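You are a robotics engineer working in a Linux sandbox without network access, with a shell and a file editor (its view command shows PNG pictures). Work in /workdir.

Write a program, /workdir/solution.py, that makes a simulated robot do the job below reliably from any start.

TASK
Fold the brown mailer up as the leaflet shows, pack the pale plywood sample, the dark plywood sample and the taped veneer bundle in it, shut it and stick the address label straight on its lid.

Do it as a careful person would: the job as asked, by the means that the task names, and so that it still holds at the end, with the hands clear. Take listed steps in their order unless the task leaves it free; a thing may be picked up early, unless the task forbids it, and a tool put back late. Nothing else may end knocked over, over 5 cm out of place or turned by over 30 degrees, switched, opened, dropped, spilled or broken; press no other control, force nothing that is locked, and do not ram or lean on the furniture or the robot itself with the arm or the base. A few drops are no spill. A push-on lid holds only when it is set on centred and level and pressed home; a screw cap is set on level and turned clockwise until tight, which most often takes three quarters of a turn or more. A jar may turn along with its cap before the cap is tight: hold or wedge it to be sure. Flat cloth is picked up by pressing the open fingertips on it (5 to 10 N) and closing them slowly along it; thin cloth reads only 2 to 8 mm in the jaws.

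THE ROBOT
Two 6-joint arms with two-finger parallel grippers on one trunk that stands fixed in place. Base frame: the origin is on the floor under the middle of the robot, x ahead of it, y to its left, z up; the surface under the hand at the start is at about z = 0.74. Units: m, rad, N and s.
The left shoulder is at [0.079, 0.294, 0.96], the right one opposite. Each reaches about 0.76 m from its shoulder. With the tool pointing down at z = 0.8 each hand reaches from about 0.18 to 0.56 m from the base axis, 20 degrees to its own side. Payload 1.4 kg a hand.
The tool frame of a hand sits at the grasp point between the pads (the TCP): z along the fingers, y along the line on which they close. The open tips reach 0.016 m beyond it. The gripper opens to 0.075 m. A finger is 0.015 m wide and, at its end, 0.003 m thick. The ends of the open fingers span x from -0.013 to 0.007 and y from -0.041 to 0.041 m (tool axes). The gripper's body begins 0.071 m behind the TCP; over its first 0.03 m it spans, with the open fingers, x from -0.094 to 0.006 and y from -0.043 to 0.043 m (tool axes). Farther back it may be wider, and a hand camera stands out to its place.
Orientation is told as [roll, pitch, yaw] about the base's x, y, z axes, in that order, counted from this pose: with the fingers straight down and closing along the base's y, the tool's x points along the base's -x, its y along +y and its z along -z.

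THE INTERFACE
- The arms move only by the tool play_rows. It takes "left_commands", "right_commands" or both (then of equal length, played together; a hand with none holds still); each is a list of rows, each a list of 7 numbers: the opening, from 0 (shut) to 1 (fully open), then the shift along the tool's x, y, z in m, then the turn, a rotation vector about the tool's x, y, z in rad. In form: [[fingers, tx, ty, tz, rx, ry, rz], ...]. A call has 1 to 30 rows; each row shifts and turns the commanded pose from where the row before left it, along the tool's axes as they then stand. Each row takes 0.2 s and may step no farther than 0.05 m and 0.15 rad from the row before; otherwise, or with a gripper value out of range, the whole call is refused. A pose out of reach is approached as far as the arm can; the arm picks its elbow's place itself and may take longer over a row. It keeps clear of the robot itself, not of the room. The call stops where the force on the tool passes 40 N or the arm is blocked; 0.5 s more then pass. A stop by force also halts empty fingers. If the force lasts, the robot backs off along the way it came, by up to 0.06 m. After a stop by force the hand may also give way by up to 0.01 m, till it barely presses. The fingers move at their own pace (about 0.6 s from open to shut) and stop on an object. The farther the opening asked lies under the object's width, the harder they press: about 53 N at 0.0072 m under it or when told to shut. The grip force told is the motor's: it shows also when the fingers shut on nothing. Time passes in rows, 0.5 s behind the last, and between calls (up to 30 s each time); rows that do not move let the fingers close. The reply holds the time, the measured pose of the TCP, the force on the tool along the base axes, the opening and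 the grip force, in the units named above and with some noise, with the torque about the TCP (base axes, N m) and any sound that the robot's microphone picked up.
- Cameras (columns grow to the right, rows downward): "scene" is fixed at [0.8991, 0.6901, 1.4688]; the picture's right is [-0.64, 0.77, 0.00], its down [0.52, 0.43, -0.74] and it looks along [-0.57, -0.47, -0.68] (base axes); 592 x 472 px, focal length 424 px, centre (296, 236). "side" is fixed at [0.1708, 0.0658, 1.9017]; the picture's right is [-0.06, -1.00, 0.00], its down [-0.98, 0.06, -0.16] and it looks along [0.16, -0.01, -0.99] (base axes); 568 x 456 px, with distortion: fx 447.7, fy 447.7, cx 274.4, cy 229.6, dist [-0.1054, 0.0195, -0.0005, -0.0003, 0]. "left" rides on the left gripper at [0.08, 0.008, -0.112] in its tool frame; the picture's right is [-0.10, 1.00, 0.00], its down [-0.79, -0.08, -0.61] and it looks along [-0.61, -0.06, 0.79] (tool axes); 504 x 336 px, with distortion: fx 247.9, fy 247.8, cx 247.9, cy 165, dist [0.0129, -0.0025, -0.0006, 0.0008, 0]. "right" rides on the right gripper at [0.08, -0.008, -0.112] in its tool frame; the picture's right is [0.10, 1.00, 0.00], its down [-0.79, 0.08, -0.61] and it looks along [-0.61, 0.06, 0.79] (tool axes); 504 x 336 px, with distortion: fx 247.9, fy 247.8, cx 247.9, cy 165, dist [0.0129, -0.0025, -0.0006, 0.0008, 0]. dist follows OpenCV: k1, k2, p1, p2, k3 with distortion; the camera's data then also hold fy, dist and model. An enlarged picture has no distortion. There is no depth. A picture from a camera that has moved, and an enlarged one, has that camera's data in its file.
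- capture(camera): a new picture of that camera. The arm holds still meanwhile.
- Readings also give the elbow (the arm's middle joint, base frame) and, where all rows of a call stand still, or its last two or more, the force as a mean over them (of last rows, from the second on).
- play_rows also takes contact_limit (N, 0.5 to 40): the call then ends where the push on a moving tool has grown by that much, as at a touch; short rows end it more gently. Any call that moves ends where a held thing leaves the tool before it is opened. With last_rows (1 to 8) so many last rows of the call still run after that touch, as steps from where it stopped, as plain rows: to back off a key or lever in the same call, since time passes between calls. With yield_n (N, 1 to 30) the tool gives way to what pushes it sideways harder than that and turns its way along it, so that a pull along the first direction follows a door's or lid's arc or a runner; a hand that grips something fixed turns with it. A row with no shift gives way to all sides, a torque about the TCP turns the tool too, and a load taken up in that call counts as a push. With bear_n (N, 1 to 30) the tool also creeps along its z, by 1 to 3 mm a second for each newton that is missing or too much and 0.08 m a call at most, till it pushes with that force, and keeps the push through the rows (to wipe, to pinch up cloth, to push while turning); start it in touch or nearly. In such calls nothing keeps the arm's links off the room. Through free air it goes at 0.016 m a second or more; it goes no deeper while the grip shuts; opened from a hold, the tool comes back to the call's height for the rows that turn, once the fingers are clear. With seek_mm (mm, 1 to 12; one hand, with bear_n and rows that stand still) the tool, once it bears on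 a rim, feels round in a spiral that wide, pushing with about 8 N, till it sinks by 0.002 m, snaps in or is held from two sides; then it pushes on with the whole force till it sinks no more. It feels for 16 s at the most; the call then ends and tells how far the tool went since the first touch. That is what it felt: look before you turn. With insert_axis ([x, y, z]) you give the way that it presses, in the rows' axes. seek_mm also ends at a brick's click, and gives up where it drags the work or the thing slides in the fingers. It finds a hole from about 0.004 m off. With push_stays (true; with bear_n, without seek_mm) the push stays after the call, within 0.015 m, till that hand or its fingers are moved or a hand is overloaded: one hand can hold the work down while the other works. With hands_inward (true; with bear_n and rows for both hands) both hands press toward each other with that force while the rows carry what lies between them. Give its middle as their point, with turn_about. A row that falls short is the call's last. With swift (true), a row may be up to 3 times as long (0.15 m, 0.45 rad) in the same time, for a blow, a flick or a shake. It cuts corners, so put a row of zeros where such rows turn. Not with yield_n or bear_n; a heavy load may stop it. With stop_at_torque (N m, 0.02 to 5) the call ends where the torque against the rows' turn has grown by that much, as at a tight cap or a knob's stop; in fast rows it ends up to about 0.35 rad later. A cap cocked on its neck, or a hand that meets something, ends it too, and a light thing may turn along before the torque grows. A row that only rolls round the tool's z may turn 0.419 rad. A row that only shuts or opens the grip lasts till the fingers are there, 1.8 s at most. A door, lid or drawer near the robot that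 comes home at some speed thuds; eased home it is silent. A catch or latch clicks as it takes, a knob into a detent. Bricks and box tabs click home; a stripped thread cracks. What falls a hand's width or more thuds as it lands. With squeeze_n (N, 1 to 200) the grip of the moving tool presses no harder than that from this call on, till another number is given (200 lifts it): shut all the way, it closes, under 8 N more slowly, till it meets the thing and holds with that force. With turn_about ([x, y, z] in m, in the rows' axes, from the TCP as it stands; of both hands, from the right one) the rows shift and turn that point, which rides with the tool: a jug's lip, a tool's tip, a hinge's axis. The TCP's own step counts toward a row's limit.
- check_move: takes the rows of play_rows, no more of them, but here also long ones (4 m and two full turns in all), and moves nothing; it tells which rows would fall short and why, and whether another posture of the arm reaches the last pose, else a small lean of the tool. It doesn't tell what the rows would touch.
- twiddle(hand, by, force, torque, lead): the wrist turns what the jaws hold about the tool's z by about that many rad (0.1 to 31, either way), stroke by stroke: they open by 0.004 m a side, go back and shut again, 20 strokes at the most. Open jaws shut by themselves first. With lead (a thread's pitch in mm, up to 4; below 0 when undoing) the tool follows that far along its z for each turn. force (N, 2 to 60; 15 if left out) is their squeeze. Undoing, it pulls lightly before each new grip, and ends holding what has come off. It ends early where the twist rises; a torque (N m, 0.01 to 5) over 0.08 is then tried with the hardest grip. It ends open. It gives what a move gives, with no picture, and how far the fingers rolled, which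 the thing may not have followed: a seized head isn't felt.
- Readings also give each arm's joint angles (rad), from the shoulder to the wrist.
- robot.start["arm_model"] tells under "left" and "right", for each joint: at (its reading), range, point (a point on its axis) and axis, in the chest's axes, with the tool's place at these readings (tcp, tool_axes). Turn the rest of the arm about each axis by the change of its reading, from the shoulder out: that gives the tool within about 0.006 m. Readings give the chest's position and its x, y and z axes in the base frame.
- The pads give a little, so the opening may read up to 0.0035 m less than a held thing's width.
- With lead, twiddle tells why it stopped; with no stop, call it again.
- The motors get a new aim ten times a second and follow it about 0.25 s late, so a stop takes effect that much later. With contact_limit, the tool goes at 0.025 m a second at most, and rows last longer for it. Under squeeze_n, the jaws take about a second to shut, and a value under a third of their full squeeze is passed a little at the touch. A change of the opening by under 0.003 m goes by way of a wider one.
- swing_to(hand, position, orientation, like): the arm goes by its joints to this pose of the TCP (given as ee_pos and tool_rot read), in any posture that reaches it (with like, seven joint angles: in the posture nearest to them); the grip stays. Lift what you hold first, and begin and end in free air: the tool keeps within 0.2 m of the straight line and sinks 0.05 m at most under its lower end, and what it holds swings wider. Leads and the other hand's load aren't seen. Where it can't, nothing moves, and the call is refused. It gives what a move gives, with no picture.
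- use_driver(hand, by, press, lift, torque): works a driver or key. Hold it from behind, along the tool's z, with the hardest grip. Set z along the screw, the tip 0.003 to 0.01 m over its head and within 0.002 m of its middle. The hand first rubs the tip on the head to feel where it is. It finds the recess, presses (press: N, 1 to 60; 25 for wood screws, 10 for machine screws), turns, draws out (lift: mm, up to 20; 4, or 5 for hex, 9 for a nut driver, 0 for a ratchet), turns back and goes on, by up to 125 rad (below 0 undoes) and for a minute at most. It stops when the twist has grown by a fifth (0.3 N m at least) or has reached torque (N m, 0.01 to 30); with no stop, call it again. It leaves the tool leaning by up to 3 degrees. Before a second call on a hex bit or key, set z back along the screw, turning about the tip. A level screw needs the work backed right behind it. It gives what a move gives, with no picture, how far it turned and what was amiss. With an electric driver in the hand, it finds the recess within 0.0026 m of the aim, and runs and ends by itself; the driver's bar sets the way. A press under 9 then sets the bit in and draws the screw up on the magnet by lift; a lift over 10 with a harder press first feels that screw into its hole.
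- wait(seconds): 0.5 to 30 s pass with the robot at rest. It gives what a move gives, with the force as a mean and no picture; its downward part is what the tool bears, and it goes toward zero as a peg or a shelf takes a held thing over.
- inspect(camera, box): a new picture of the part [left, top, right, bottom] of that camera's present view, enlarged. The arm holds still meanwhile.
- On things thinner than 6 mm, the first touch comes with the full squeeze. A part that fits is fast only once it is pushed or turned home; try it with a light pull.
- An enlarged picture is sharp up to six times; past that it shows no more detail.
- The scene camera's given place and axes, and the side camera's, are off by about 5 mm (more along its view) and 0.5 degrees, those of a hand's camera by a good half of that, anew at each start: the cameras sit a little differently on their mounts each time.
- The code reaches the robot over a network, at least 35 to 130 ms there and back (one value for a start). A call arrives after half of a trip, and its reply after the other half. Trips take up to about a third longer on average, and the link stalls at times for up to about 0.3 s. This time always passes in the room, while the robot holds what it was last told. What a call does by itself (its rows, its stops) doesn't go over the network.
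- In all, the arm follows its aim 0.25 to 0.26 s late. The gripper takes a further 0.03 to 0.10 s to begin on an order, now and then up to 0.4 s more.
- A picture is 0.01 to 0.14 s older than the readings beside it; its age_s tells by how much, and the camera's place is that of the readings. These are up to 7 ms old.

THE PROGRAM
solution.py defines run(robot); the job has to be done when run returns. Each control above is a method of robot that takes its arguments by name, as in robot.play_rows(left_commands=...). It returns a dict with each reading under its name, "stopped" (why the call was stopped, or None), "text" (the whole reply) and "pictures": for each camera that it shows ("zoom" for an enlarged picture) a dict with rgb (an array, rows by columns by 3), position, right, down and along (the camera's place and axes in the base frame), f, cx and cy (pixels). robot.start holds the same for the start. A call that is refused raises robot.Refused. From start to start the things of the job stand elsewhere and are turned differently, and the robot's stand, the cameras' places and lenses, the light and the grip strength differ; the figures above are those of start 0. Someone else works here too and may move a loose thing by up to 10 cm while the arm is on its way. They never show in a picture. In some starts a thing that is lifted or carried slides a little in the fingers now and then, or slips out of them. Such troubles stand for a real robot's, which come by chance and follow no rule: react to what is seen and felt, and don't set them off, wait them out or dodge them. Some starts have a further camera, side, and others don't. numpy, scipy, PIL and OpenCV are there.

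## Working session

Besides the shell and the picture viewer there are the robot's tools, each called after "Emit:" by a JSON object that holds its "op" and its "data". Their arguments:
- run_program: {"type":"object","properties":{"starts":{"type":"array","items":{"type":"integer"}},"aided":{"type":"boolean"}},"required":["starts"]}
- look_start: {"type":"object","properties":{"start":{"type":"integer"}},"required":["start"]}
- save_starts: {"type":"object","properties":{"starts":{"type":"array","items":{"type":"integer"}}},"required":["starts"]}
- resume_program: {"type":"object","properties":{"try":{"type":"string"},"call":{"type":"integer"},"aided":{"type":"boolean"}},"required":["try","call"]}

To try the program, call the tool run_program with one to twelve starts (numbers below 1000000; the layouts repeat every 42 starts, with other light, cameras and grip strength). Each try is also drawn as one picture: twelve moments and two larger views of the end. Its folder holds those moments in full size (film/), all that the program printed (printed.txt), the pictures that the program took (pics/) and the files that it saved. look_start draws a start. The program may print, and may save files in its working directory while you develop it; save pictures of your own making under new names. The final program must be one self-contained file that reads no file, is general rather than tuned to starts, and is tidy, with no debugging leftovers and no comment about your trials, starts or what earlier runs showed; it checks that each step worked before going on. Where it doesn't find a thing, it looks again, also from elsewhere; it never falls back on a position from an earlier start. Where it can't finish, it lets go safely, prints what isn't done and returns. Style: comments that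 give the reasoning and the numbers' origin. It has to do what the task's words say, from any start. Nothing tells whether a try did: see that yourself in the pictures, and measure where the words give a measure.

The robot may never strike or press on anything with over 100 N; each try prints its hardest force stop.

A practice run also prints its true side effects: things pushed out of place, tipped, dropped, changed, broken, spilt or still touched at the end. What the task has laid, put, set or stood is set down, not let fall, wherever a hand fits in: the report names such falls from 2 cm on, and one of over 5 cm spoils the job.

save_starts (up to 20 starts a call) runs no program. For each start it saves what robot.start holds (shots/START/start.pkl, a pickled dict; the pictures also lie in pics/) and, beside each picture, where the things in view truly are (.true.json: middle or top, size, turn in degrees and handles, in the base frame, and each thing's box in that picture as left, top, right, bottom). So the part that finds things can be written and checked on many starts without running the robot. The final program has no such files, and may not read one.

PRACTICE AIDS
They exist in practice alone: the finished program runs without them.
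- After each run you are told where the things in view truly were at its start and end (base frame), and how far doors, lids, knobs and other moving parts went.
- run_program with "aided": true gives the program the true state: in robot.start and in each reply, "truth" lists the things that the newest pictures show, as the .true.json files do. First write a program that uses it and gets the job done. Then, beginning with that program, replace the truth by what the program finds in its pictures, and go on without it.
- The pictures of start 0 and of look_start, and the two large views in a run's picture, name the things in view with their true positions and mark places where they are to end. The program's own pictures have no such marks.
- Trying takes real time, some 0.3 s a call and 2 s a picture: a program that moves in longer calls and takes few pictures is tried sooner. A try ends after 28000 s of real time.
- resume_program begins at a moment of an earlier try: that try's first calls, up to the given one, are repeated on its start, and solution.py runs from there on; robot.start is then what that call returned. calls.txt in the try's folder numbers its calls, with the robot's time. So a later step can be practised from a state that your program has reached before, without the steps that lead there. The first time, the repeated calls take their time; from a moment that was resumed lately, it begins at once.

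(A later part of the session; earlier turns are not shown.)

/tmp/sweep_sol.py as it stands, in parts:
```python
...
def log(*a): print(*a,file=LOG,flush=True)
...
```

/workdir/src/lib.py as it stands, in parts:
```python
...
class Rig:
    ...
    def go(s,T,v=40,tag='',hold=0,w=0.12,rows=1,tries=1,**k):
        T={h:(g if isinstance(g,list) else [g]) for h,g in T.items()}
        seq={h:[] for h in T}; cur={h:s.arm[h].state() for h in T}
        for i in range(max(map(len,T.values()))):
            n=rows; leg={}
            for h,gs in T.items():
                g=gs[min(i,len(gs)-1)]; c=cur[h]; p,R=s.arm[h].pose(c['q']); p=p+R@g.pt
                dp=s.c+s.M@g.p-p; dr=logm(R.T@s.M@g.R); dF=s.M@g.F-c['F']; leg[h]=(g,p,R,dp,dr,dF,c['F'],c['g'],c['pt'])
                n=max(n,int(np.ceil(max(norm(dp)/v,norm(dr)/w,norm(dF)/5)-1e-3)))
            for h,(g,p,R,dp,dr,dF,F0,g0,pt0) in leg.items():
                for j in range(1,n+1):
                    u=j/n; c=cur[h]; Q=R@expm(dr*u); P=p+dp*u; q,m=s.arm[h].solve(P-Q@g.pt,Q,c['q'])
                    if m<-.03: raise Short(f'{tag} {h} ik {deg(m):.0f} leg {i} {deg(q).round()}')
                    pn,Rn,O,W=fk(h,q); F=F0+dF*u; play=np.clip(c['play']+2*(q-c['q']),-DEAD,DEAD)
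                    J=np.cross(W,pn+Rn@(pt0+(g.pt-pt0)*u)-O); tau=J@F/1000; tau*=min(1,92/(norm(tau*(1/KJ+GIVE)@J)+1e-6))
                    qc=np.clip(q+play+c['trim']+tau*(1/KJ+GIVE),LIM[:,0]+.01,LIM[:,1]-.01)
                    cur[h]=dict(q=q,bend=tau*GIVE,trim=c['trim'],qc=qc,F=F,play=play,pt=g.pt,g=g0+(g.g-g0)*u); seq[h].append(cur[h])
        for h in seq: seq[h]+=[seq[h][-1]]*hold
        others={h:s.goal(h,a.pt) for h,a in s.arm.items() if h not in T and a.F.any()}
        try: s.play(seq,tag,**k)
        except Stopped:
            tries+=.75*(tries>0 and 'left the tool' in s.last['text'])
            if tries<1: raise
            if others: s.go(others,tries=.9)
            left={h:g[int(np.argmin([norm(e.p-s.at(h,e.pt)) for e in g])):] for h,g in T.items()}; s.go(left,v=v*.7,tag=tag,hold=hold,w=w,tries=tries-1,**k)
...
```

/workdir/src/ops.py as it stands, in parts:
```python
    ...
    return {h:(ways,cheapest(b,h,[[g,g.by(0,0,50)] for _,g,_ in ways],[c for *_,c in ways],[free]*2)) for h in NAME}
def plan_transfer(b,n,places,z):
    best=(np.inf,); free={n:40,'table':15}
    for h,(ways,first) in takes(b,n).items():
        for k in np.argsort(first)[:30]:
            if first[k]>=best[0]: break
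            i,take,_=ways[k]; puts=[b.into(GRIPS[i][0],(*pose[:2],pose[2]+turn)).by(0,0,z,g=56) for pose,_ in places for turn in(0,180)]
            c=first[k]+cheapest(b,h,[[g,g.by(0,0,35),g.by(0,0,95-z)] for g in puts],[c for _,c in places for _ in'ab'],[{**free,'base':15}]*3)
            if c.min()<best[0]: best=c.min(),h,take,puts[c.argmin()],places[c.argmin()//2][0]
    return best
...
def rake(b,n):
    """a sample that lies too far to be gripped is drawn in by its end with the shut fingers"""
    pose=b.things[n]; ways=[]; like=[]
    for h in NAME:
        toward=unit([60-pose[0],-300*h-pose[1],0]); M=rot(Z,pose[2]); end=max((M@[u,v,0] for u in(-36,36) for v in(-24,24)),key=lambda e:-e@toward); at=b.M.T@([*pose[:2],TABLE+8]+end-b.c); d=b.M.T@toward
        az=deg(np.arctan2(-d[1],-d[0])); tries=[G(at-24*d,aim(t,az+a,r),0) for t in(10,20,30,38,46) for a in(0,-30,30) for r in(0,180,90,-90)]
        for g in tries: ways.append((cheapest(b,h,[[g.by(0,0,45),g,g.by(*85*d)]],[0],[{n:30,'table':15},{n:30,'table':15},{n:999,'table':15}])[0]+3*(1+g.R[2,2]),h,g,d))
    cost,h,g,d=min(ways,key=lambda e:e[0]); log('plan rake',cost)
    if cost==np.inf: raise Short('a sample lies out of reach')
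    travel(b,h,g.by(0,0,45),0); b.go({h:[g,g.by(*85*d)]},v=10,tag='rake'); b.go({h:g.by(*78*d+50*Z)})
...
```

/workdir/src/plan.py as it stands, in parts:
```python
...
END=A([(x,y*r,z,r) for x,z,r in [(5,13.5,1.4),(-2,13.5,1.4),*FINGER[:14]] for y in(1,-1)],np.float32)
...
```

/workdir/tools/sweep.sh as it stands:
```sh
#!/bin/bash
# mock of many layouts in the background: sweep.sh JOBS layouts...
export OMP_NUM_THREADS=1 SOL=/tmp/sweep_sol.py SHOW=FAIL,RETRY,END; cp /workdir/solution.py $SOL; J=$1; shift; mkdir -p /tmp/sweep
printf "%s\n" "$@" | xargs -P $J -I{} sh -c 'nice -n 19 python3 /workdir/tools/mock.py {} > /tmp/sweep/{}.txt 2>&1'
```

Emit:
{"op": "run_program", "data": {"starts": [1,7,26,33,37,40], "aided": true}}

```text
start 1: the program ran to its end; ended at 1318 s after 751 calls; force stops 1, the hardest at 40 N; side effects: none; picture: runs/062_start1/film.png
truly, at the start (base frame, m): brown mailer middle [0.419, 0.118, 0.741], turned 160.0 degrees; pale plywood sample middle [0.266, 0.405, 0.749], turned 127.0 degrees; brown mailer inside top [0.418, 0.115, 0.743], turned 160.0 degrees; dark plywood sample middle [0.612, 0.439, 0.749], turned -114.0 degrees; taped veneer bundle middle [0.43, -0.291, 0.749], turned 15.0 degrees; address label middle [0.573, -0.235, 0.815], turned -53.0 degrees; brown mailer right front ear middle [0.332, 0.249, 0.741], turned to -0.0 degrees (shut 90.0, open 0.0); brown mailer right lid wing middle [0.247, -0.015, 0.741], turned to 0.0 degrees (shut 90.0, open 0.0); brown mailer right outer wall middle [0.293, 0.165, 0.741], turned to 0.0 degrees (shut 90.0, open 0.0); brown mailer right wall top middle [0.26, 0.177, 0.741], turned to 0.0 degrees (shut 90.0, open 0.0); brown mailer right inner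 wall middle [0.228, 0.189, 0.741], turned to 0.0 degrees (shut 90.0, open 0.0); brown mailer lid middle [0.355, -0.055, 0.741], turned to -0.0 degrees (shut 90.0, open 0.0); brown mailer tuck flap middle [0.325, -0.137, 0.741], turned to -0.0 degrees (shut 90.0, open 0.0); brown mailer front wall middle [0.452, 0.205, 0.741], turned to 0.0 degrees (shut 90.0, open 0.0); brown mailer right back ear middle [0.268, 0.077, 0.741], turned to 0.0 degrees (shut 90.0, open 0.0); brown mailer back wall middle [0.387, 0.031, 0.741], turned to -0.0 degrees (shut 90.0, open 0.0)
truly, at the end (base frame, m): brown mailer middle [0.441, 0.048, 0.741], turned -79.0 degrees; pale plywood sample middle [0.451, 0.055, 0.77], turned -169.0 degrees; brown mailer inside top [0.445, 0.049, 0.743], turned -79.0 degrees; dark plywood sample middle [0.443, 0.085, 0.752], turned -168.0 degrees; taped veneer bundle middle [0.456, 0.013, 0.752], turned 8.0 degrees; address label middle [0.573, -0.235, 0.815], turned -53.0 degrees; brown mailer left lid wing middle [0.428, 0.136, 0.823], turned to 96.3 degrees (shut 90.0, open 0.0); brown mailer left wall top middle [0.421, 0.146, 0.805], turned to 87.0 degrees (shut 90.0, open 0.0); brown mailer tuck flap middle [0.387, 0.037, 0.87], turned to 51.7 degrees (shut 90.0, open 0.0); brown mailer left front ear middle [0.388, 0.139, 0.771], turned to 89.6 degrees (shut 90.0, open 0.0); brown mailer left outer wall middle [0.42, 0.149, 0.773], turned to 89.6 degrees (shut 90.0, open 0.0); brown mailer left inner wall middle [0.422, 0.142, 0.774], turned to 92.4 degrees (shut 90.0, open 0.0); brown mailer left back ear middle [0.457, 0.153, 0.774], turned to 89.5 degrees (shut 90.0, open 0.0); brown mailer lid middle [0.46, 0.052, 0.841], turned to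 57.7 degrees (shut 90.0, open 0.0); brown mailer front wall middle [0.381, 0.036, 0.773], turned to 90.8 degrees (shut 90.0, open 0.0); brown mailer right lid wing middle [0.463, -0.037, 0.823], turned to 100.5 degrees (shut 90.0, open 0.0)
truly, parts that move: brown mailer right front ear turns from 90 (shut) to 0 (open) degrees: -0 at the start, -9 to 144.7 on the way, 89.6 at the end; brown mailer right lid wing turns from 90 (shut) to 0 (open) degrees: 0 at the start, 0 to 172 on the way, 100.5 at the end; brown mailer right outer wall turns from 90 (shut) to 0 (open) degrees: 0 at the start, -0.3 to 90.4 on the way, 89.6 at the end; brown mailer right wall top turns from 90 (shut) to 0 (open) degrees: 0 at the start, 0 to 98.4 on the way, 80.8 at the end; brown mailer right inner wall turns from 90 (shut) to 0 (open) degrees: 0 at the start, 0 to 110.3 on the way, 98.5 at the end; brown mailer lid turns from 90 (shut) to 0 (open) degrees: -0 at the start, -7.2 to 91.6 on the way, 57.7 at the end; brown mailer tuck flap turns from 90 (shut) to 0 (open) degrees: -0 at the start, -2 to 115.3 on the way, 51.7 at the end; brown mailer front wall turns from 90 (shut) to 0 (open) degrees: 0 at the start, 0 to 144 on the way, 90.8 at the end

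start 7: the program ran to its end; ended at 1084 s after 631 calls; force stops 0; side effects: none; picture: runs/062_start7/film.png
truly, at the start (base frame, m): brown mailer middle [0.424, 0.028, 0.741], turned -119.0 degrees; pale plywood sample middle [0.392, 0.307, 0.749], turned -126.0 degrees; brown mailer inside top [0.427, 0.026, 0.743], turned -119.0 degrees; dark plywood sample middle [0.581, 0.372, 0.749], turned -15.0 degrees; taped veneer bundle middle [0.296, -0.358, 0.749], turned 31.0 degrees; address label middle [0.477, -0.392, 0.815], turned -64.0 degrees; brown mailer right wall top middle [0.34, -0.121, 0.741], turned to 0.0 degrees (shut 90.0, open 0.0); brown mailer right inner wall middle [0.324, -0.151, 0.741], turned to 0.0 degrees (shut 90.0, open 0.0); brown mailer right outer wall middle [0.357, -0.09, 0.741], turned to 0.0 degrees (shut 90.0, open 0.0); brown mailer left front ear middle [0.406, 0.183, 0.741], turned to -0.0 degrees (shut 90.0, open 0.0); brown mailer right front ear middle [0.281, -0.039, 0.741], turned to -0.0 degrees (shut 90.0, open 0.0); brown mailer front wall middle [0.343, 0.073, 0.741], turned to 0.0 degrees (shut 90.0, open 0.0); brown mailer right back ear middle [0.441, -0.128, 0.741], turned to 0.0 degrees (shut 90.0, open 0.0); brown mailer left outer wall middle [0.49, 0.145, 0.741], turned to 0.0 degrees (shut 90.0, open 0.0); brown mailer left wall top middle [0.507, 0.176, 0.741], turned to 0.0 degrees (shut 90.0, open 0.0); brown mailer left inner wall middle [0.523, 0.206, 0.741], turned to 0.0 degrees (shut 90.0, open 0.0)
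truly, at the end (base frame, m): brown mailer middle [0.417, -0.013, 0.741], turned -107.0 degrees; pale plywood sample middle [0.392, 0.307, 0.749], turned -126.0 degrees; brown mailer inside top [0.42, -0.015, 0.743], turned -107.0 degrees; dark plywood sample middle [0.581, 0.372, 0.749], turned -15.0 degrees; taped veneer bundle middle [0.349, -0.45, 0.749], turned -120.0 degrees; address label middle [0.477, -0.392, 0.815], turned -64.0 degrees; brown mailer right lid wing middle [0.455, -0.146, 0.865], turned to 0.2 degrees (shut 90.0, open 0.0); brown mailer right inner wall middle [0.359, -0.203, 0.775], turned to 0.9 degrees (shut 90.0, open 0.0); brown mailer right wall top middle [0.368, -0.172, 0.763], turned to 0.7 degrees (shut 90.0, open 0.0); brown mailer right front ear middle [0.354, -0.102, 0.771], turned to 83.8 degrees (shut 90.0, open 0.0); brown mailer right outer wall middle [0.378, -0.141, 0.752], turned to 18.8 degrees (shut 90.0, open 0.0); brown mailer tuck flap middle [0.498, -0.038, 0.951], turned to 0.0 degrees (shut 90.0, open 0.0); brown mailer right back ear middle [0.423, -0.122, 0.775], turned to 86.3 degrees (shut 90.0, open 0.0); brown mailer left wall top middle [0.446, 0.083, 0.805], turned to 80.3 degrees (shut 90.0, open 0.0); brown mailer left front ear middle [0.413, 0.092, 0.771], turned to 89.6 degrees (shut 90.0, open 0.0); brown mailer left lid wing middle [0.522, 0.075, 0.865], turned to 0.5 degrees (shut 90.0, open 0.0)
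truly, parts that move: brown mailer right wall top turns from 90 (shut) to 0 (open) degrees: 0 at the start, -0.1 to 8.7 on the way, 0.7 at the end; brown mailer right inner wall turns from 90 (shut) to 0 (open) degrees: 0 at the start, -0.1 to 7.8 on the way, 0.9 at the end; brown mailer right outer wall turns from 90 (shut) to 0 (open) degrees: 0 at the start, -0.1 to 63.5 on the way, 18.8 at the end; brown mailer left front ear turns from 90 (shut) to 0 (open) degrees: -0 at the start, -24.1 to 145.6 on the way, 89.6 at the end; brown mailer right front ear turns from 90 (shut) to 0 (open) degrees: -0 at the start, -24.1 to 136.9 on the way, 83.8 at the end; brown mailer front wall turns from 90 (shut) to 0 (open) degrees: 0 at the start, 0 to 145 on the way, 90.7 at the end; brown mailer right back ear turns from 90 (shut) to 0 (open) degrees: 0 at the start, 0 to 147.3 on the way, 86.3 at the end; brown mailer left outer wall turns from 90 (shut) to 0 (open) degrees: 0 at the start, -2.5 to 90.4 on the way, 89.6 at the end

start 26: the program ran to its end; ended at 379 s after 283 calls; force stops 1, the hardest at 40 N; side effects: none; picture: runs/062_start26/film.png
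truly, at the start (base frame, m): brown mailer middle [0.309, -0.035, 0.741], turned -75.0 degrees; pale plywood sample middle [0.278, 0.283, 0.749], turned 102.0 degrees; brown mailer inside top [0.312, -0.034, 0.743], turned -75.0 degrees; dark plywood sample middle [0.49, 0.361, 0.749], turned -178.0 degrees; taped veneer bundle middle [0.321, -0.379, 0.749], turned 32.0 degrees; address label middle [0.575, -0.262, 0.815], turned -92.0 degrees; brown mailer right wall top middle [0.352, -0.199, 0.741], turned to 0.0 degrees (shut 90.0, open 0.0); brown mailer right inner wall middle [0.36, -0.232, 0.741], turned to 0.0 degrees (shut 90.0, open 0.0); brown mailer left wall top middle [0.265, 0.13, 0.741], turned to 0.0 degrees (shut 90.0, open 0.0); brown mailer right outer wall middle [0.343, -0.165, 0.741], turned to 0.0 degrees (shut 90.0, open 0.0); brown mailer left outer wall middle [0.274, 0.096, 0.741], turned to 0.0 degrees (shut 90.0, open 0.0); brown mailer left inner wall middle [0.257, 0.163, 0.741], turned to 0.0 degrees (shut 90.0, open 0.0); brown mailer left back ear middle [0.365, 0.112, 0.741], turned to 0.0 degrees (shut 90.0, open 0.0); brown mailer right front ear middle [0.252, -0.181, 0.741], turned to -0.0 degrees (shut 90.0, open 0.0); brown mailer right back ear middle [0.43, -0.135, 0.741], turned to 0.0 degrees (shut 90.0, open 0.0); brown mailer left front ear middle [0.188, 0.065, 0.741], turned to -0.0 degrees (shut 90.0, open 0.0)
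truly, at the end (base frame, m): brown mailer middle [0.31, -0.054, 0.741], turned -77.0 degrees; pale plywood sample middle [0.379, 0.469, 0.749], turned -1.0 degrees; brown mailer inside top [0.314, -0.054, 0.743], turned -77.0 degrees; dark plywood sample middle [0.49, 0.361, 0.749], turned -178.0 degrees; taped veneer bundle middle [0.321, -0.379, 0.749], turned 32.0 degrees; address label middle [0.575, -0.262, 0.815], turned -92.0 degrees; brown mailer right front ear middle [0.25, -0.199, 0.742], turned to 0.0 degrees (shut 90.0, open 0.0); brown mailer right inner wall middle [0.357, -0.253, 0.742], turned to 0.1 degrees (shut 90.0, open 0.0); brown mailer right wall top middle [0.349, -0.22, 0.742], turned to 0.2 degrees (shut 90.0, open 0.0); brown mailer right outer wall middle [0.341, -0.186, 0.742], turned to 0.0 degrees (shut 90.0, open 0.0); brown mailer left inner wall middle [0.264, 0.144, 0.742], turned to -0.0 degrees (shut 90.0, open 0.0); brown mailer left wall top middle [0.272, 0.111, 0.742], turned to 0.5 degrees (shut 90.0, open 0.0); brown mailer left outer wall middle [0.28, 0.077, 0.742], turned to 0.0 degrees (shut 90.0, open 0.0); brown mailer right back ear middle [0.429, -0.158, 0.742], turned to 0.0 degrees (shut 90.0, open 0.0); brown mailer front wall middle [0.22, -0.076, 0.742], turned to 0.1 degrees (shut 90.0, open 0.0); brown mailer left back ear middle [0.371, 0.09, 0.742], turned to 0.1 degrees (shut 90.0, open 0.0)
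truly, parts that move: brown mailer right wall top turns from 90 (shut) to 0 (open) degrees: 0 at the start, 0 to 0.2 on the way, 0.2 at the end; brown mailer right inner wall turns from 90 (shut) to 0 (open) degrees: 0 at the start, 0 to 0.1 on the way, 0.1 at the end; brown mailer left wall top turns from 90 (shut) to 0 (open) degrees: 0 at the start, 0 to 0.6 on the way, 0.5 at the end; brown mailer right outer wall turns from 90 (shut) to 0 (open) degrees: 0 at the start, 0 to 0.1 on the way, 0 at the end; brown mailer left outer wall turns from 90 (shut) to 0 (open) degrees: 0 at the start, -0.1 to 0.2 on the way, 0 at the end; brown mailer left inner wall turns from 90 (shut) to 0 (open) degrees: 0 at the start, 0 to 0 on the way, -0 at the end; brown mailer left back ear turns from 90 (shut) to 0 (open) degrees: 0 at the start, -0.2 to 10.1 on the way, 0.1 at the end; brown mailer right front ear turns from 90 (shut) to 0 (open) degrees: -0 at the start, -0.1 to 0.1 on the way, 0 at the end

start 33: the program ran to its end; ended at 1016 s after 500 calls; force stops 0; side effects: none; picture: runs/062_start33/film.png
truly, at the start (base frame, m): brown mailer middle [0.448, -0.004, 0.741], turned -111.0 degrees; pale plywood sample middle [0.435, 0.232, 0.749], turned 64.0 degrees; brown mailer inside top [0.452, -0.005, 0.743], turned -111.0 degrees; dark plywood sample middle [0.637, 0.325, 0.749], turned -10.0 degrees; taped veneer bundle middle [0.499, -0.497, 0.749], turned 51.0 degrees; address label middle [0.698, -0.405, 0.815], turned -107.0 degrees; brown mailer front wall middle [0.361, 0.029, 0.741], turned to 0.0 degrees (shut 90.0, open 0.0); brown mailer left front ear middle [0.407, 0.148, 0.741], turned to -0.0 degrees (shut 90.0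, open 0.0); brown mailer left outer wall middle [0.495, 0.123, 0.741], turned to 0.0 degrees (shut 90.0, open 0.0); brown mailer right front ear middle [0.317, -0.09, 0.741], turned to -0.0 degrees (shut 90.0, open 0.0); brown mailer left wall top middle [0.508, 0.155, 0.741], turned to 0.0 degrees (shut 90.0, open 0.0); brown mailer left inner wall middle [0.52, 0.188, 0.741], turned to 0.0 degrees (shut 90.0, open 0.0); brown mailer right outer wall middle [0.4, -0.13, 0.741], turned to 0.0 degrees (shut 90.0, open 0.0); brown mailer back wall middle [0.535, -0.036, 0.741], turned to -0.0 degrees (shut 90.0, open 0.0); brown mailer left back ear middle [0.578, 0.083, 0.741], turned to 0.0 degrees (shut 90.0, open 0.0); brown mailer right wall top middle [0.388, -0.163, 0.741], turned to 0.0 degrees (shut 90.0, open 0.0)
truly, at the end (base frame, m): brown mailer middle [0.456, 0.126, 0.741], turned -107.0 degrees; pale plywood sample middle [0.391, 0.445, 0.749], turned 0.0 degrees; brown mailer inside top [0.459, 0.125, 0.743], turned -107.0 degrees; dark plywood sample middle [0.47, 0.155, 0.752], turned -15.0 degrees; taped veneer bundle middle [0.499, -0.497, 0.749], turned 51.0 degrees; address label middle [0.698, -0.405, 0.815], turned -107.0 degrees; brown mailer front wall middle [0.397, 0.143, 0.773], turned to 91.0 degrees (shut 90.0, open 0.0); brown mailer left wall top middle [0.485, 0.222, 0.805], turned to 80.8 degrees (shut 90.0, open 0.0); brown mailer left lid wing middle [0.532, 0.195, 0.868], turned to 97.6 degrees (shut 90.0, open 0.0); brown mailer left front ear middle [0.453, 0.231, 0.771], turned to 89.6 degrees (shut 90.0, open 0.0); brown mailer tuck flap middle [0.539, 0.1, 0.951], turned to -0.0 degrees (shut 90.0, open 0.0); brown mailer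 left inner wall middle [0.484, 0.218, 0.775], turned to 98.5 degrees (shut 90.0, open 0.0); brown mailer left outer wall middle [0.486, 0.225, 0.773], turned to 89.6 degrees (shut 90.0, open 0.0); brown mailer lid middle [0.529, 0.104, 0.864], turned to -1.0 degrees (shut 90.0, open 0.0); brown mailer right lid wing middle [0.481, 0.027, 0.867], turned to 101.3 degrees (shut 90.0, open 0.0); brown mailer left back ear middle [0.521, 0.211, 0.775], turned to 89.9 degrees (shut 90.0, open 0.0)
truly, parts that move: brown mailer front wall turns from 90 (shut) to 0 (open) degrees: 0 at the start, 0 to 144 on the way, 91 at the end; brown mailer left front ear turns from 90 (shut) to 0 (open) degrees: -0 at the start, -21.2 to 144.1 on the way, 89.6 at the end; brown mailer left outer wall turns from 90 (shut) to 0 (open) degrees: 0 at the start, -0.9 to 90.4 on the way, 89.6 at the end; brown mailer right front ear turns from 90 (shut) to 0 (open) degrees: -0 at the start, -21.2 to 139 on the way, 89.6 at the end; brown mailer left wall top turns from 90 (shut) to 0 (open) degrees: 0 at the start, 0 to 98.7 on the way, 80.8 at the end; brown mailer left inner wall turns from 90 (shut) to 0 (open) degrees: 0 at the start, 0 to 109.2 on the way, 98.5 at the end; brown mailer right outer wall turns from 90 (shut) to 0 (open) degrees: 0 at the start, 0 to 90.5 on the way, 89.7 at the end; brown mailer back wall turns from 90 (shut) to 0 (open) degrees: -0 at the start, -0.1 to 89.6 on the way, 83.6 at the end

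start 37: the program ran to its end; ended at 1189 s after 715 calls; force stops 0; side effects: none; picture: runs/062_start37/film.png
truly, at the start (base frame, m): brown mailer middle [0.433, 0.022, 0.741], turned -87.0 degrees; pale plywood sample middle [0.467, 0.347, 0.749], turned -161.0 degrees; brown mailer inside top [0.437, 0.022, 0.743], turned -87.0 degrees; dark plywood sample middle [0.479, 0.536, 0.749], turned 110.0 degrees; taped veneer bundle middle [0.36, -0.363, 0.749], turned -102.0 degrees; address label middle [0.64, -0.236, 0.815], turned -53.0 degrees; brown mailer right inner wall middle [0.444, -0.182, 0.741], turned to 0.0 degrees (shut 90.0, open 0.0); brown mailer right wall top middle [0.442, -0.148, 0.741], turned to 0.0 degrees (shut 90.0, open 0.0); brown mailer left inner wall middle [0.422, 0.226, 0.741], turned to 0.0 degrees (shut 90.0, open 0.0); brown mailer right front ear middle [0.348, -0.11, 0.741], turned to -0.0 degrees (shut 90.0, open 0.0); brown mailer right outer wall middle [0.44, -0.113, 0.741], turned to 0.0 degrees (shut 90.0, open 0.0); brown mailer left wall top middle [0.424, 0.192, 0.741], turned to 0.0 degrees (shut 90.0, open 0.0)
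truly, at the end (base frame, m): brown mailer middle [0.386, 0.005, 0.741], turned -74.0 degrees; pale plywood sample middle [0.389, 0.009, 0.77], turned -163.0 degrees; brown mailer inside top [0.39, 0.006, 0.743], turned -74.0 degrees; dark plywood sample middle [0.381, 0.042, 0.752], turned 17.0 degrees; taped veneer bundle middle [0.397, -0.024, 0.752], turned -164.0 degrees; address label middle [0.64, -0.236, 0.815], turned -53.0 degrees; brown mailer left lid wing middle [0.38, 0.098, 0.848], turned to 92.4 degrees (shut 90.0, open 0.0); brown mailer left wall top middle [0.358, 0.101, 0.805], turned to 79.9 degrees (shut 90.0, open 0.0); brown mailer tuck flap middle [0.373, 0.001, 0.911], turned to 61.9 degrees (shut 90.0, open 0.0); brown mailer left outer wall middle [0.357, 0.104, 0.773], turned to 89.6 degrees (shut 90.0, open 0.0); brown mailer left front ear middle [0.326, 0.091, 0.771], turned to 89.6 degrees (shut 90.0, open 0.0); brown mailer right lid wing middle [0.431, -0.076, 0.848], turned to 94.6 degrees (shut 90.0, open 0.0); brown mailer left inner wall middle [0.359, 0.097, 0.775], turned to 99.4 degrees (shut 90.0, open 0.0); brown mailer left back ear middle [0.394, 0.111, 0.775], turned to 89.8 degrees (shut 90.0, open 0.0); brown mailer right wall top middle [0.415, -0.091, 0.805], turned to 81.0 degrees (shut 90.0, open 0.0); brown mailer right front ear middle [0.382, -0.101, 0.771], turned to 89.6 degrees (shut 90.0, open 0.0)
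truly, parts that move: brown mailer right inner wall turns from 90 (shut) to 0 (open) degrees: 0 at the start, -0.1 to 109.9 on the way, 98.2 at the end; brown mailer right wall top turns from 90 (shut) to 0 (open) degrees: 0 at the start, 0 to 98.2 on the way, 81 at the end; brown mailer left inner wall turns from 90 (shut) to 0 (open) degrees: 0 at the start, -0.8 to 110.8 on the way, 99.4 at the end; brown mailer right front ear turns from 90 (shut) to 0 (open) degrees: -0 at the start, -18.9 to 146.8 on the way, 89.6 at the end; brown mailer right outer wall turns from 90 (shut) to 0 (open) degrees: 0 at the start, 0 to 90.4 on the way, 89.6 at the end; brown mailer left wall top turns from 90 (shut) to 0 (open) degrees: 0 at the start, -1 to 89.1 on the way, 79.9 at the end; brown mailer left outer wall turns from 90 (shut) to 0 (open) degrees: 0 at the start, -2 to 90.6 on the way, 89.6 at the end; brown mailer left front ear turns from 90 (shut) to 0 (open) degrees: -0 at the start, -18.9 to 142.7 on the way, 89.6 at the end

start 40: the program ran to its end; ended at 1086 s after 505 calls; force stops 0; side effects: none; picture: runs/062_start40/film.png
truly, at the start (base frame, m): brown mailer middle [0.327, 0.081, 0.741], turned -78.0 degrees; pale plywood sample middle [0.358, 0.541, 0.749], turned 92.0 degrees; brown mailer inside top [0.331, 0.082, 0.743], turned -78.0 degrees; dark plywood sample middle [0.473, 0.36, 0.749], turned 101.0 degrees; taped veneer bundle middle [0.621, -0.062, 0.749], turned 174.0 degrees; address label middle [0.385, -0.252, 0.815], turned -86.0 degrees; brown mailer left wall top middle [0.291, 0.247, 0.741], turned to 0.0 degrees (shut 90.0, open 0.0); brown mailer left outer wall middle [0.298, 0.213, 0.741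], turned to 0.0 degrees (shut 90.0, open 0.0); brown mailer left inner wall middle [0.284, 0.281, 0.741], turned to 0.0 degrees (shut 90.0, open 0.0); brown mailer left back ear middle [0.39, 0.225, 0.741], turned to 0.0 degrees (shut 90.0, open 0.0); label feeder middle [0.422, -0.249, 0.777], turned -86.0 degrees; brown mailer left front ear middle [0.21, 0.187, 0.741], turned to -0.0 degrees (shut 90.0, open 0.0); brown mailer left lid wing middle [0.484, 0.233, 0.741], turned to 0.0 degrees (shut 90.0, open 0.0); brown mailer back wall middle [0.418, 0.101, 0.741], turned to -0.0 degrees (shut 90.0, open 0.0); brown mailer front wall middle [0.236, 0.062, 0.741], turned to 0.0 degrees (shut 90.0, open 0.0); brown mailer lid middle [0.507, 0.12, 0.741], turned to -0.0 degrees (shut 90.0, open 0.0)
truly, at the end (base frame, m): brown mailer middle [0.416, 0.085, 0.742], turned -83.0 degrees; pale plywood sample middle [0.358, 0.541, 0.749], turned 92.0 degrees; brown mailer inside top [0.42, 0.086, 0.744], turned -83.0 degrees; dark plywood sample middle [0.236, 0.504, 0.749], turned 180.0 degrees; taped veneer bundle middle [0.377, -0.444, 0.749], turned 179.0 degrees; address label middle [0.385, -0.252, 0.815], turned -86.0 degrees; brown mailer left front ear middle [0.362, 0.18, 0.779], turned to 88.4 degrees (shut 90.0, open 0.0); label feeder middle [0.422, -0.249, 0.777], turned -86.0 degrees; brown mailer left inner wall middle [0.392, 0.288, 0.743], turned to 0.6 degrees (shut 90.0, open 0.0); brown mailer left wall top middle [0.396, 0.254, 0.743], turned to 0.6 degrees (shut 90.0, open 0.0); brown mailer left outer wall middle [0.4, 0.219, 0.742], turned to 0.3 degrees (shut 90.0, open 0.0); brown mailer front wall middle [0.347, 0.077, 0.773], turned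 to 73.9 degrees (shut 90.0, open 0.0); brown mailer left back ear middle [0.473, 0.192, 0.782], turned to 90.8 degrees (shut 90.0, open 0.0); brown mailer right inner wall middle [0.44, -0.105, 0.791], turned to -0.1 degrees (shut 90.0, open 0.0); brown mailer right front ear middle [0.351, -0.048, 0.769], turned to -25.5 degrees (shut 90.0, open 0.0); brown mailer right wall top middle [0.436, -0.075, 0.774], turned to -0.2 degrees (shut 90.0, open 0.0)
truly, parts that move: brown mailer left wall top turns from 90 (shut) to 0 (open) degrees: 0 at the start, 0 to 2.4 on the way, 0.6 at the end; brown mailer left outer wall turns from 90 (shut) to 0 (open) degrees: 0 at the start, -0.2 to 12.4 on the way, 0.3 at the end; brown mailer left inner wall turns from 90 (shut) to 0 (open) degrees: 0 at the start, 0 to 2.1 on the way, 0.6 at the end; brown mailer left back ear turns from 90 (shut) to 0 (open) degrees: 0 at the start, 0 to 153.8 on the way, 90.8 at the end; brown mailer left front ear turns from 90 (shut) to 0 (open) degrees: -0 at the start, -13 to 149.5 on the way, 88.4 at the end; brown mailer left lid wing turns from 90 (shut) to 0 (open) degrees: 0 at the start, 0 to 10 on the way, 0.9 at the end; brown mailer back wall turns from 90 (shut) to 0 (open) degrees: -0 at the start, -1.2 to 68.3 on the way, 37.9 at the end; brown mailer front wall turns from 90 (shut) to 0 (open) degrees: 0 at the start, -0.4 to 125.3 on the way, 73.9 at the end
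```

```bash
cd /workdir; cat > tools/brief.sh <<'E'
#!/bin/bash
# brief.sh RUN [from-step-regex]: one line per step
for d in /workdir/runs/$1_start*; do echo "== $(basename $d)"; grep -E "^(STEP|ANG|RETRY|FAIL|END|cost|plan (haul|carry|rake)|transfer|   !!)" $d/log.txt | python3 -c "
import sys,re
old={}; o=''
for l in sys.stdin:
    l=l.rstrip()
    if l.startswith('STEP'): print(o); o=' '.join(l.split()[1:-1]).replace(' the ',' ')+' '+l.split()[-1].split('.')[0]+':'
    elif l.startswith('ANG'):
        a=eval(l[l.index('{'):]); p=l[l.index('[')+1:l.index(']')].replace('.','').split(); d={k:a.get(k,0) for k in {*a,*old} if abs(a.get(k,0)-old.get(k,0))>4}; old.update(d); o+=' ['+','.join(p)+'] '+' '.join(f'{k}{v}' for k,v in sorted(d.items()))
    elif l.startswith('cost'): o+=' '+'='.join(l.split()[1:])
    elif l.startswith('plan'): o+=' '+l.split()[1]
    elif l.startswith('transfer'): o+=' T'+l.split()[1]
    elif l.startswith('   !!'): o+=' !'+('slip' if 'left the tool' in l else 'FORCE' if 'force on' in l else 'reach' if 'out of reach' in l else 'click' if 'click' in l else 'thud' if 'thud' in l else l[5:60])
    else: o+=' '+l[:70]
print(o)"; done
E
chmod +x tools/brief.sh; tools/brief.sh 062; for f in /tmp/sweep/*.txt; do echo $(grep -E "^(start|FAIL|RETRY|\w*Error)" $f | cut -c1-50); done | grep -E "FAIL|Err"
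```

```text
== 062_start1
 [419,118,-200] 
crease front wall 54: fw=inf haul [384,78,-105]  fw=0.8 [382,78,-106] fw29
raise front wall 156: fw=10.0 [383,78,-106] fw86 lfe-9 rfe-9
fold back ears 228: rbe=0.2 [376,81,-106] rbe90
fold back ears 281: lbe=0.9 [374,77,-107] lbe88
raise back wall 335: lbe=inf Tthird carry [394,77,-78]  lbe=10.7 [392,77,-78] bw44
fold front ears 462: rfe=0.9 [391,77,-78] rfe86
fold front ears 514: lfe=1.4 [389,76,-78] lfe88
raise sides 567: low=0.1 [385,62,-79] low22
raise sides 602: row=1.9 [382,63,-79] row27
roll sides in 636: row=4.3 !click [383,66,-77] bw84 riw99 row90 rwt80
roll sides in 700: low=inf carry [421,45,-77]  low=2.3 !FORCE [416,45,-77] fw91 liw65 low52 lwt47
roll sides in 785: low=1.9 !click [413,44,-78] liw92 low90 lwt88
fold wings 842: llw=1.2 [413,44,-78] llw103
fold wings 895: rlw=2.9 [392,50,-93] bw91 rlw18
fold wings 950: rlw=4.1 [389,50,-93] bw84 rlw90
fold wings 1002: rlw=0.2 [387,51,-93] rlw103
pack samples 1049: first=9.3 Tfirst [386,48,-92] 
pack samples 1078: second=10.2 Tsecond [386,46,-93] llw96
pack samples 1108: third=0.8 Tthird [386,46,-93] 
fold tuck flap 1134: tf=1.2 [388,47,-93] tf46
shut lid 1173: l=inf carry [425,5,-75]  l=2.9 [416,43,-80] l41 tf65
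shut lid 1250: l=2.4 [441,48,-79] l58 tf52
shut lid 1302: l=inf RETRY the arms find no way [441,48,-79]  FAIL shut the lid [1, 1, 1, 1, 1, 1, 1, 1, 1, 1, 2, 1, 3, 1, 1, 1, 1,  [441,48,-79] 
== 062_start26
 [309,-35,-75] 
crease front wall 53: fw=8.5 Tfirst haul RETRY ear slips [314,-54,-76] 
crease front wall 175: fw=5.5 !FORCE !reach !reach !reach !reach RETRY ear slips [315,-55,-75] 
crease front wall 281: fw=7.4 haul RETRY ear slips [310,-54,-77]  FAIL crease the front wall [3] [310,-54,-77] 
== 062_start33
 [448,-4,-111] 
crease front wall 55: fw=1.3 [448,-3,-111] fw31
raise front wall 108: fw=6.4 [448,-3,-111] fw86 lfe-9 rfe-9
fold back ears 192: rbe=0.2 [446,3,-109] rbe86
fold back ears 243: lbe=2.4 [445,-3,-109] lbe89
raise back wall 292: rbe=9.8 [442,-1,-108] bw44
fold front ears 377: lfe=0.9 [443,-1,-108] lfe85
fold front ears 427: rfe=1.0 [440,0,-108] rfe82
raise sides 478: row=0.1 [437,13,-106] bw39 low6 row23 tilt6
raise sides 511: low=0.5 [437,13,-106] low28 tilt0
roll sides in 546: low=3.3 !click [436,13,-107] bw84 lfe90 liw99 low90 lwt81
roll sides in 603: row=2.8 [434,20,-105] fw91 row16
roll sides in 658: row=2.4 !click [428,22,-103] rfe90 riw100 row90 rwt79
fold wings 712: rlw=0.8 [424,24,-102] rlw102
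fold wings 767: llw=1.5 [423,25,-101] llw102
pack samples 820: third=8.0 Tthird [420,29,-101] 
pack samples 850: first=inf Tsecond Tsecond carry [456,126,-107]  first=inf RETRY the arms find no way [456,126,-107] 
pack samples 918: first=inf RETRY the arms find no way [456,126,-107] 
pack samples 918: first=inf RETRY the arms find no way [456,126,-107]  FAIL pack the samples [1, 1, 1, 1, 1, 1, 1, 1, 1, 1, 2, 1, 1, 1, 3] [456,126,-107] 
== 062_start37
 [433,22,-87] 
crease front wall 52: fw=6.6 Tthird haul RETRY ear slips [431,21,-86] 
crease front wall 154: fw=8.3 haul [454,141,-107]  fw=1.3 [454,140,-107] fw29
raise front wall 237: fw=9.1 [456,141,-108] fw85 lfe-7 rfe-7
fold back ears 321: rbe=0.0 [453,142,-107] rbe89
fold back ears 372: lbe=3.8 [451,135,-108] lbe88
raise back wall 421: lbe=inf carry [414,36,-78]  lbe=11.0 [413,37,-77] bw44
fold front ears 526: rfe=0.8 [415,39,-77] rfe87
fold front ears 577: lfe=1.3 [412,38,-77] lfe84
raise sides 622: low=0.1 [409,25,-78] low23
raise sides 655: row=0.2 [410,31,-77] row25
roll sides in 688: row=2.4 !click [411,31,-77] bw84 riw98 row90 rwt81
roll sides in 745: low=3.1 !click [405,29,-78] fw91 lfe90 liw99 low90 lwt80
fold wings 798: llw=1.6 ! the right forearm leant on something, up to 6 N [360,-9,-46] bw90 llw19
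fold wings 848: llw=6.8 [361,-5,-49] bw84 llw94
fold wings 894: rlw=13.3 carry [422,-5,-73]  rlw=3.2 [424,-4,-74] rlw97
pack samples 960: second=3.0 Tsecond [424,-4,-74] llw86
fold wings 990: llw=0.1 [423,-5,-74] llw95
pack samples 1038: first=5.6 Tfirst [423,-5,-74] 
pack samples 1061: third=0.8 Tthird [423,-5,-74] 
fold tuck flap 1089: tf=3.2 [424,-6,-74] tf53
shut lid 1126: l=4.0 [386,5,-74] l36 tf62
shut lid 1182: l=inf RETRY no hand can slide the mailer [386,5,-74] 
shut lid 1182: l=inf RETRY no hand can slide the mailer [386,5,-74]  FAIL shut the lid [2, 1, 1, 1, 1, 1, 1, 1, 1, 1, 1, 2, 2, 1, 1, 1, 1,  [386,5,-74] 
== 062_start40
 [327,81,-78] 
crease front wall 55: fw=11.2 Tsecond Tthird haul [456,192,-110]  fw=0.9 [449,-33,-87] fw28 tilt12
raise front wall 237: fw=9.1 [449,-18,-88] fw73 rfe-33 row45 tilt0
fold back ears 312: lbe=0.8 [450,-14,-88] lbe91
fold back ears 363: rbe=10.9 carry [425,146,-112] rfe-26 row35 rbe=4.3 [428,155,-110] rbe86
raise back wall 441: lbe=inf carry [425,121,-103]  rbe=10.0 [423,122,-103] bw41
fold front ears 575: lfe=0.1 [426,120,-102] lfe89
fold front ears 625: rfe=5.8 [443,126,-101] row29
fold front ears 681: rfe=4.0 [435,144,-99] fw65 tilt37
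raise front wall 738: fw=34.7 Tsecond Tsecond carry [382,137,-95] bw36 fw=22.4 carry [407,51,-40]  fw=12.4 [406,50,-40] fw73
raise back wall 937: lbe=inf carry [437,91,-82]  lbe=14.5 carry [394,84,-85] fw66 lbe=10.6 [401,71,-86] fw74 tilt0
fold front ears 1029: rfe=3.9 [416,85,-83]  FAIL fold the front ears [1, 2, 1, 1, 2, 1, 3] [416,85,-83] 
== 062_start7
 [424,28,-119] 
crease front wall 55: fw=1.2 RETRY ear slips [422,26,-119] 
crease front wall 157: fw=4.7 [422,26,-119] fw32
raise front wall 242: fw=4.8 [422,27,-119] fw86 lfe-10 rfe-10
fold back ears 329: rbe=0.6 [418,33,-119] rbe87
fold back ears 382: lbe=3.4 [414,26,-120] lbe86
raise back wall 434: rbe=7.6 [411,27,-121] bw44
fold front ears 522: lfe=0.9 [412,26,-121] lfe86
fold front ears 574: rfe=3.6 [410,27,-121] rfe81
raise sides 628: low=3.3 [409,26,-122] low27
raise sides 666: row=inf Tfirst carry [427,-33,-110]  row=3.4 [425,-21,-109] row23
roll sides in 742: low=2.4 !click [424,-23,-111] bw84 liw99 low90 lwt80
roll sides in 803: row=inf carry [422,17,-106]  row=3.4 [417,19,-106] rbe78 row10
raise sides 875: row=0.4 [410,20,-106] rbe85 row28
roll sides in 910: row=inf carry [429,-18,-106]  row=2.7 [425,-17,-106] rbe80 row14
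raise sides 986: row=0.2 [420,-15,-107] rbe85 row28
roll sides in 1020: row=5.0 [417,-13,-107] fw91 row19 FAIL roll the sides in [2, 1, 1, 1, 1, 1, 1, 1, 3, 1, 3] [417,-13,-107] 
start 11 time 783 cpu 91 RETRY -1 ik -3 leg 1 [30. 71. 21. 87. 76. 91.] FAIL ['STEP stick the label 748.0\n']
start 18 time 653 cpu 55 RETRY the arms find no way FAIL ['STEP pack the samples 652.6\n']
start 19 time 694 cpu 76 RETRY the arms find no way FAIL ['STEP pack the samples 694.1\n']
start 23 time 691 cpu 55 RETRY the arms find no way FAIL ['STEP pack the samples 690.7\n']
start 25 time 257 cpu 10 RETRY the arms find no way FAIL ['STEP fold the back ears 256.8\n']
start 26 time 363 cpu 82 RETRY the arms find no way FAIL ['STEP raise the back wall 362.9\n']
start 29 time 41 cpu 8 RETRY a sample lies out of reach FAIL ['STEP crease the front wall 4.3\n']
start 31 time 795 cpu 90 RETRY the arms find no way FAIL ['STEP pack the samples 794.9\n']
start 4 time 799 cpu 414 RETRY the arms find no way FAIL ['STEP pack the samples 798.8\n']
start 6 time 652 cpu 56 RETRY the arms find no way FAIL ['STEP pack the samples 652.4\n']
```

```bash
cd /workdir; pkill -f sweep.sh; pkill xargs; pkill -f mock.py; for d in runs/062_start* runs/061_start*; do echo $d $(ls $d/pics | wc -l) $(stat -c %y $d/calls.txt $d/log.txt $d/rec.pkl | cut -c12-19) $(ls -tr $d/pics | head -1 | xargs -I{} stat -c %y $d/pics/{} | cut -c12-19) $(stat -c %w $d/log.txt | cut -c12-19); done; ls -l --time-style=full-iso /tmp/sweep | awk '{print $7, $9}' | cut -c1-8,19- | sort | tr '\n' ' '; df -h /workdir | tail -1; ls -l --time-style=full-iso runs/062_start1/pics | grep png | awk 'NR%12==0{print $7,$9}' | cut -c1-8,19-| tr '\n' ' '
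```

```text
runs/062_start1 326 00:00:00 06:33:02 06:32:36 00:00:00 06:06:36
runs/062_start26 70 00:00:00 06:13:05 06:12:59 00:00:00 06:06:57
runs/062_start33 208 00:00:00 06:29:30 06:25:38 00:00:00 06:06:32
runs/062_start37 290 00:00:00 06:31:02 06:30:48 00:00:00 06:06:55
runs/062_start40 196 00:00:00 07:05:19 07:05:11 00:00:00 06:06:32
runs/062_start7 206 00:00:00 06:27:45 06:27:38 00:00:00 06:06:34
runs/061_start1 110 00:00:00 05:34:00 05:28:11 00:00:00 05:21:44
runs/061_start13 168 00:00:00 05:37:41 05:37:31 00:00:00 05:22:09
runs/061_start26 108 00:00:00 05:33:55 05:27:59 00:00:00 05:21:45
runs/061_start33 102 00:00:00 05:30:41 05:30:30 00:00:00 05:21:44
runs/061_start37 102 00:00:00 05:32:06 05:26:45 00:00:00 05:22:12
runs/061_start7 112 00:00:00 05:31:58 05:31:47 00:00:00 05:21:46
  06:02:53 0.txt 06:02:58 40.txt 06:03:42 1.txt 06:05:48 2.txt 06:06:43 3.txt 06:13:38 4.txt 06:14:22 5.txt 06:15:19 6.txt 06:16:02 7.txt 06:18:27 8.txt 06:19:57 9.txt 06:21:29 10.txt 06:23:01 11.txt 06:24:05 12.txt 06:26:01 13.txt 06:26:47 14.txt 06:28:23 15.txt 06:32:24 16.txt 06:33:04 17.txt 06:34:00 18.txt 06:35:17 19.txt 06:36:37 20.txt 06:37:13 21.txt 06:37:59 22.txt 06:38:54 23.txt 06:39:34 24.txt 06:39:45 25.txt 06:41:08 26.txt 06:41:57 27.txt 06:43:06 28.txt 06:43:15 29.txt 06:44:01 30.txt 06:45:32 31.txt 06:46:17 32.txt 06:46:55 33.txt 06:48:00 34.txt 06:48:45 35.txt 06:49:39 36.txt 06:50:27 37.txt 06:51:32 38.txt 06:52:10 39.txt 06:52:56 41.txt /dev/vda        252G  4.7G   77G   6% /
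00:00:00 021_right.png 00:00:00 100_zoom.png 00:00:00 203_zoom.png 00:00:00 293_zoom.png 00:00:00 364_zoom.png 00:00:00 420_right.png 00:00:00 537_zoom.png 00:00:00 619_zoom.png 00:00:00 653_left.png 00:00:00 697_zoom.png 00:00:00 724_zoom.png 00:00:00 770_zoom.png 00:00:00 797_zoom.png 
```

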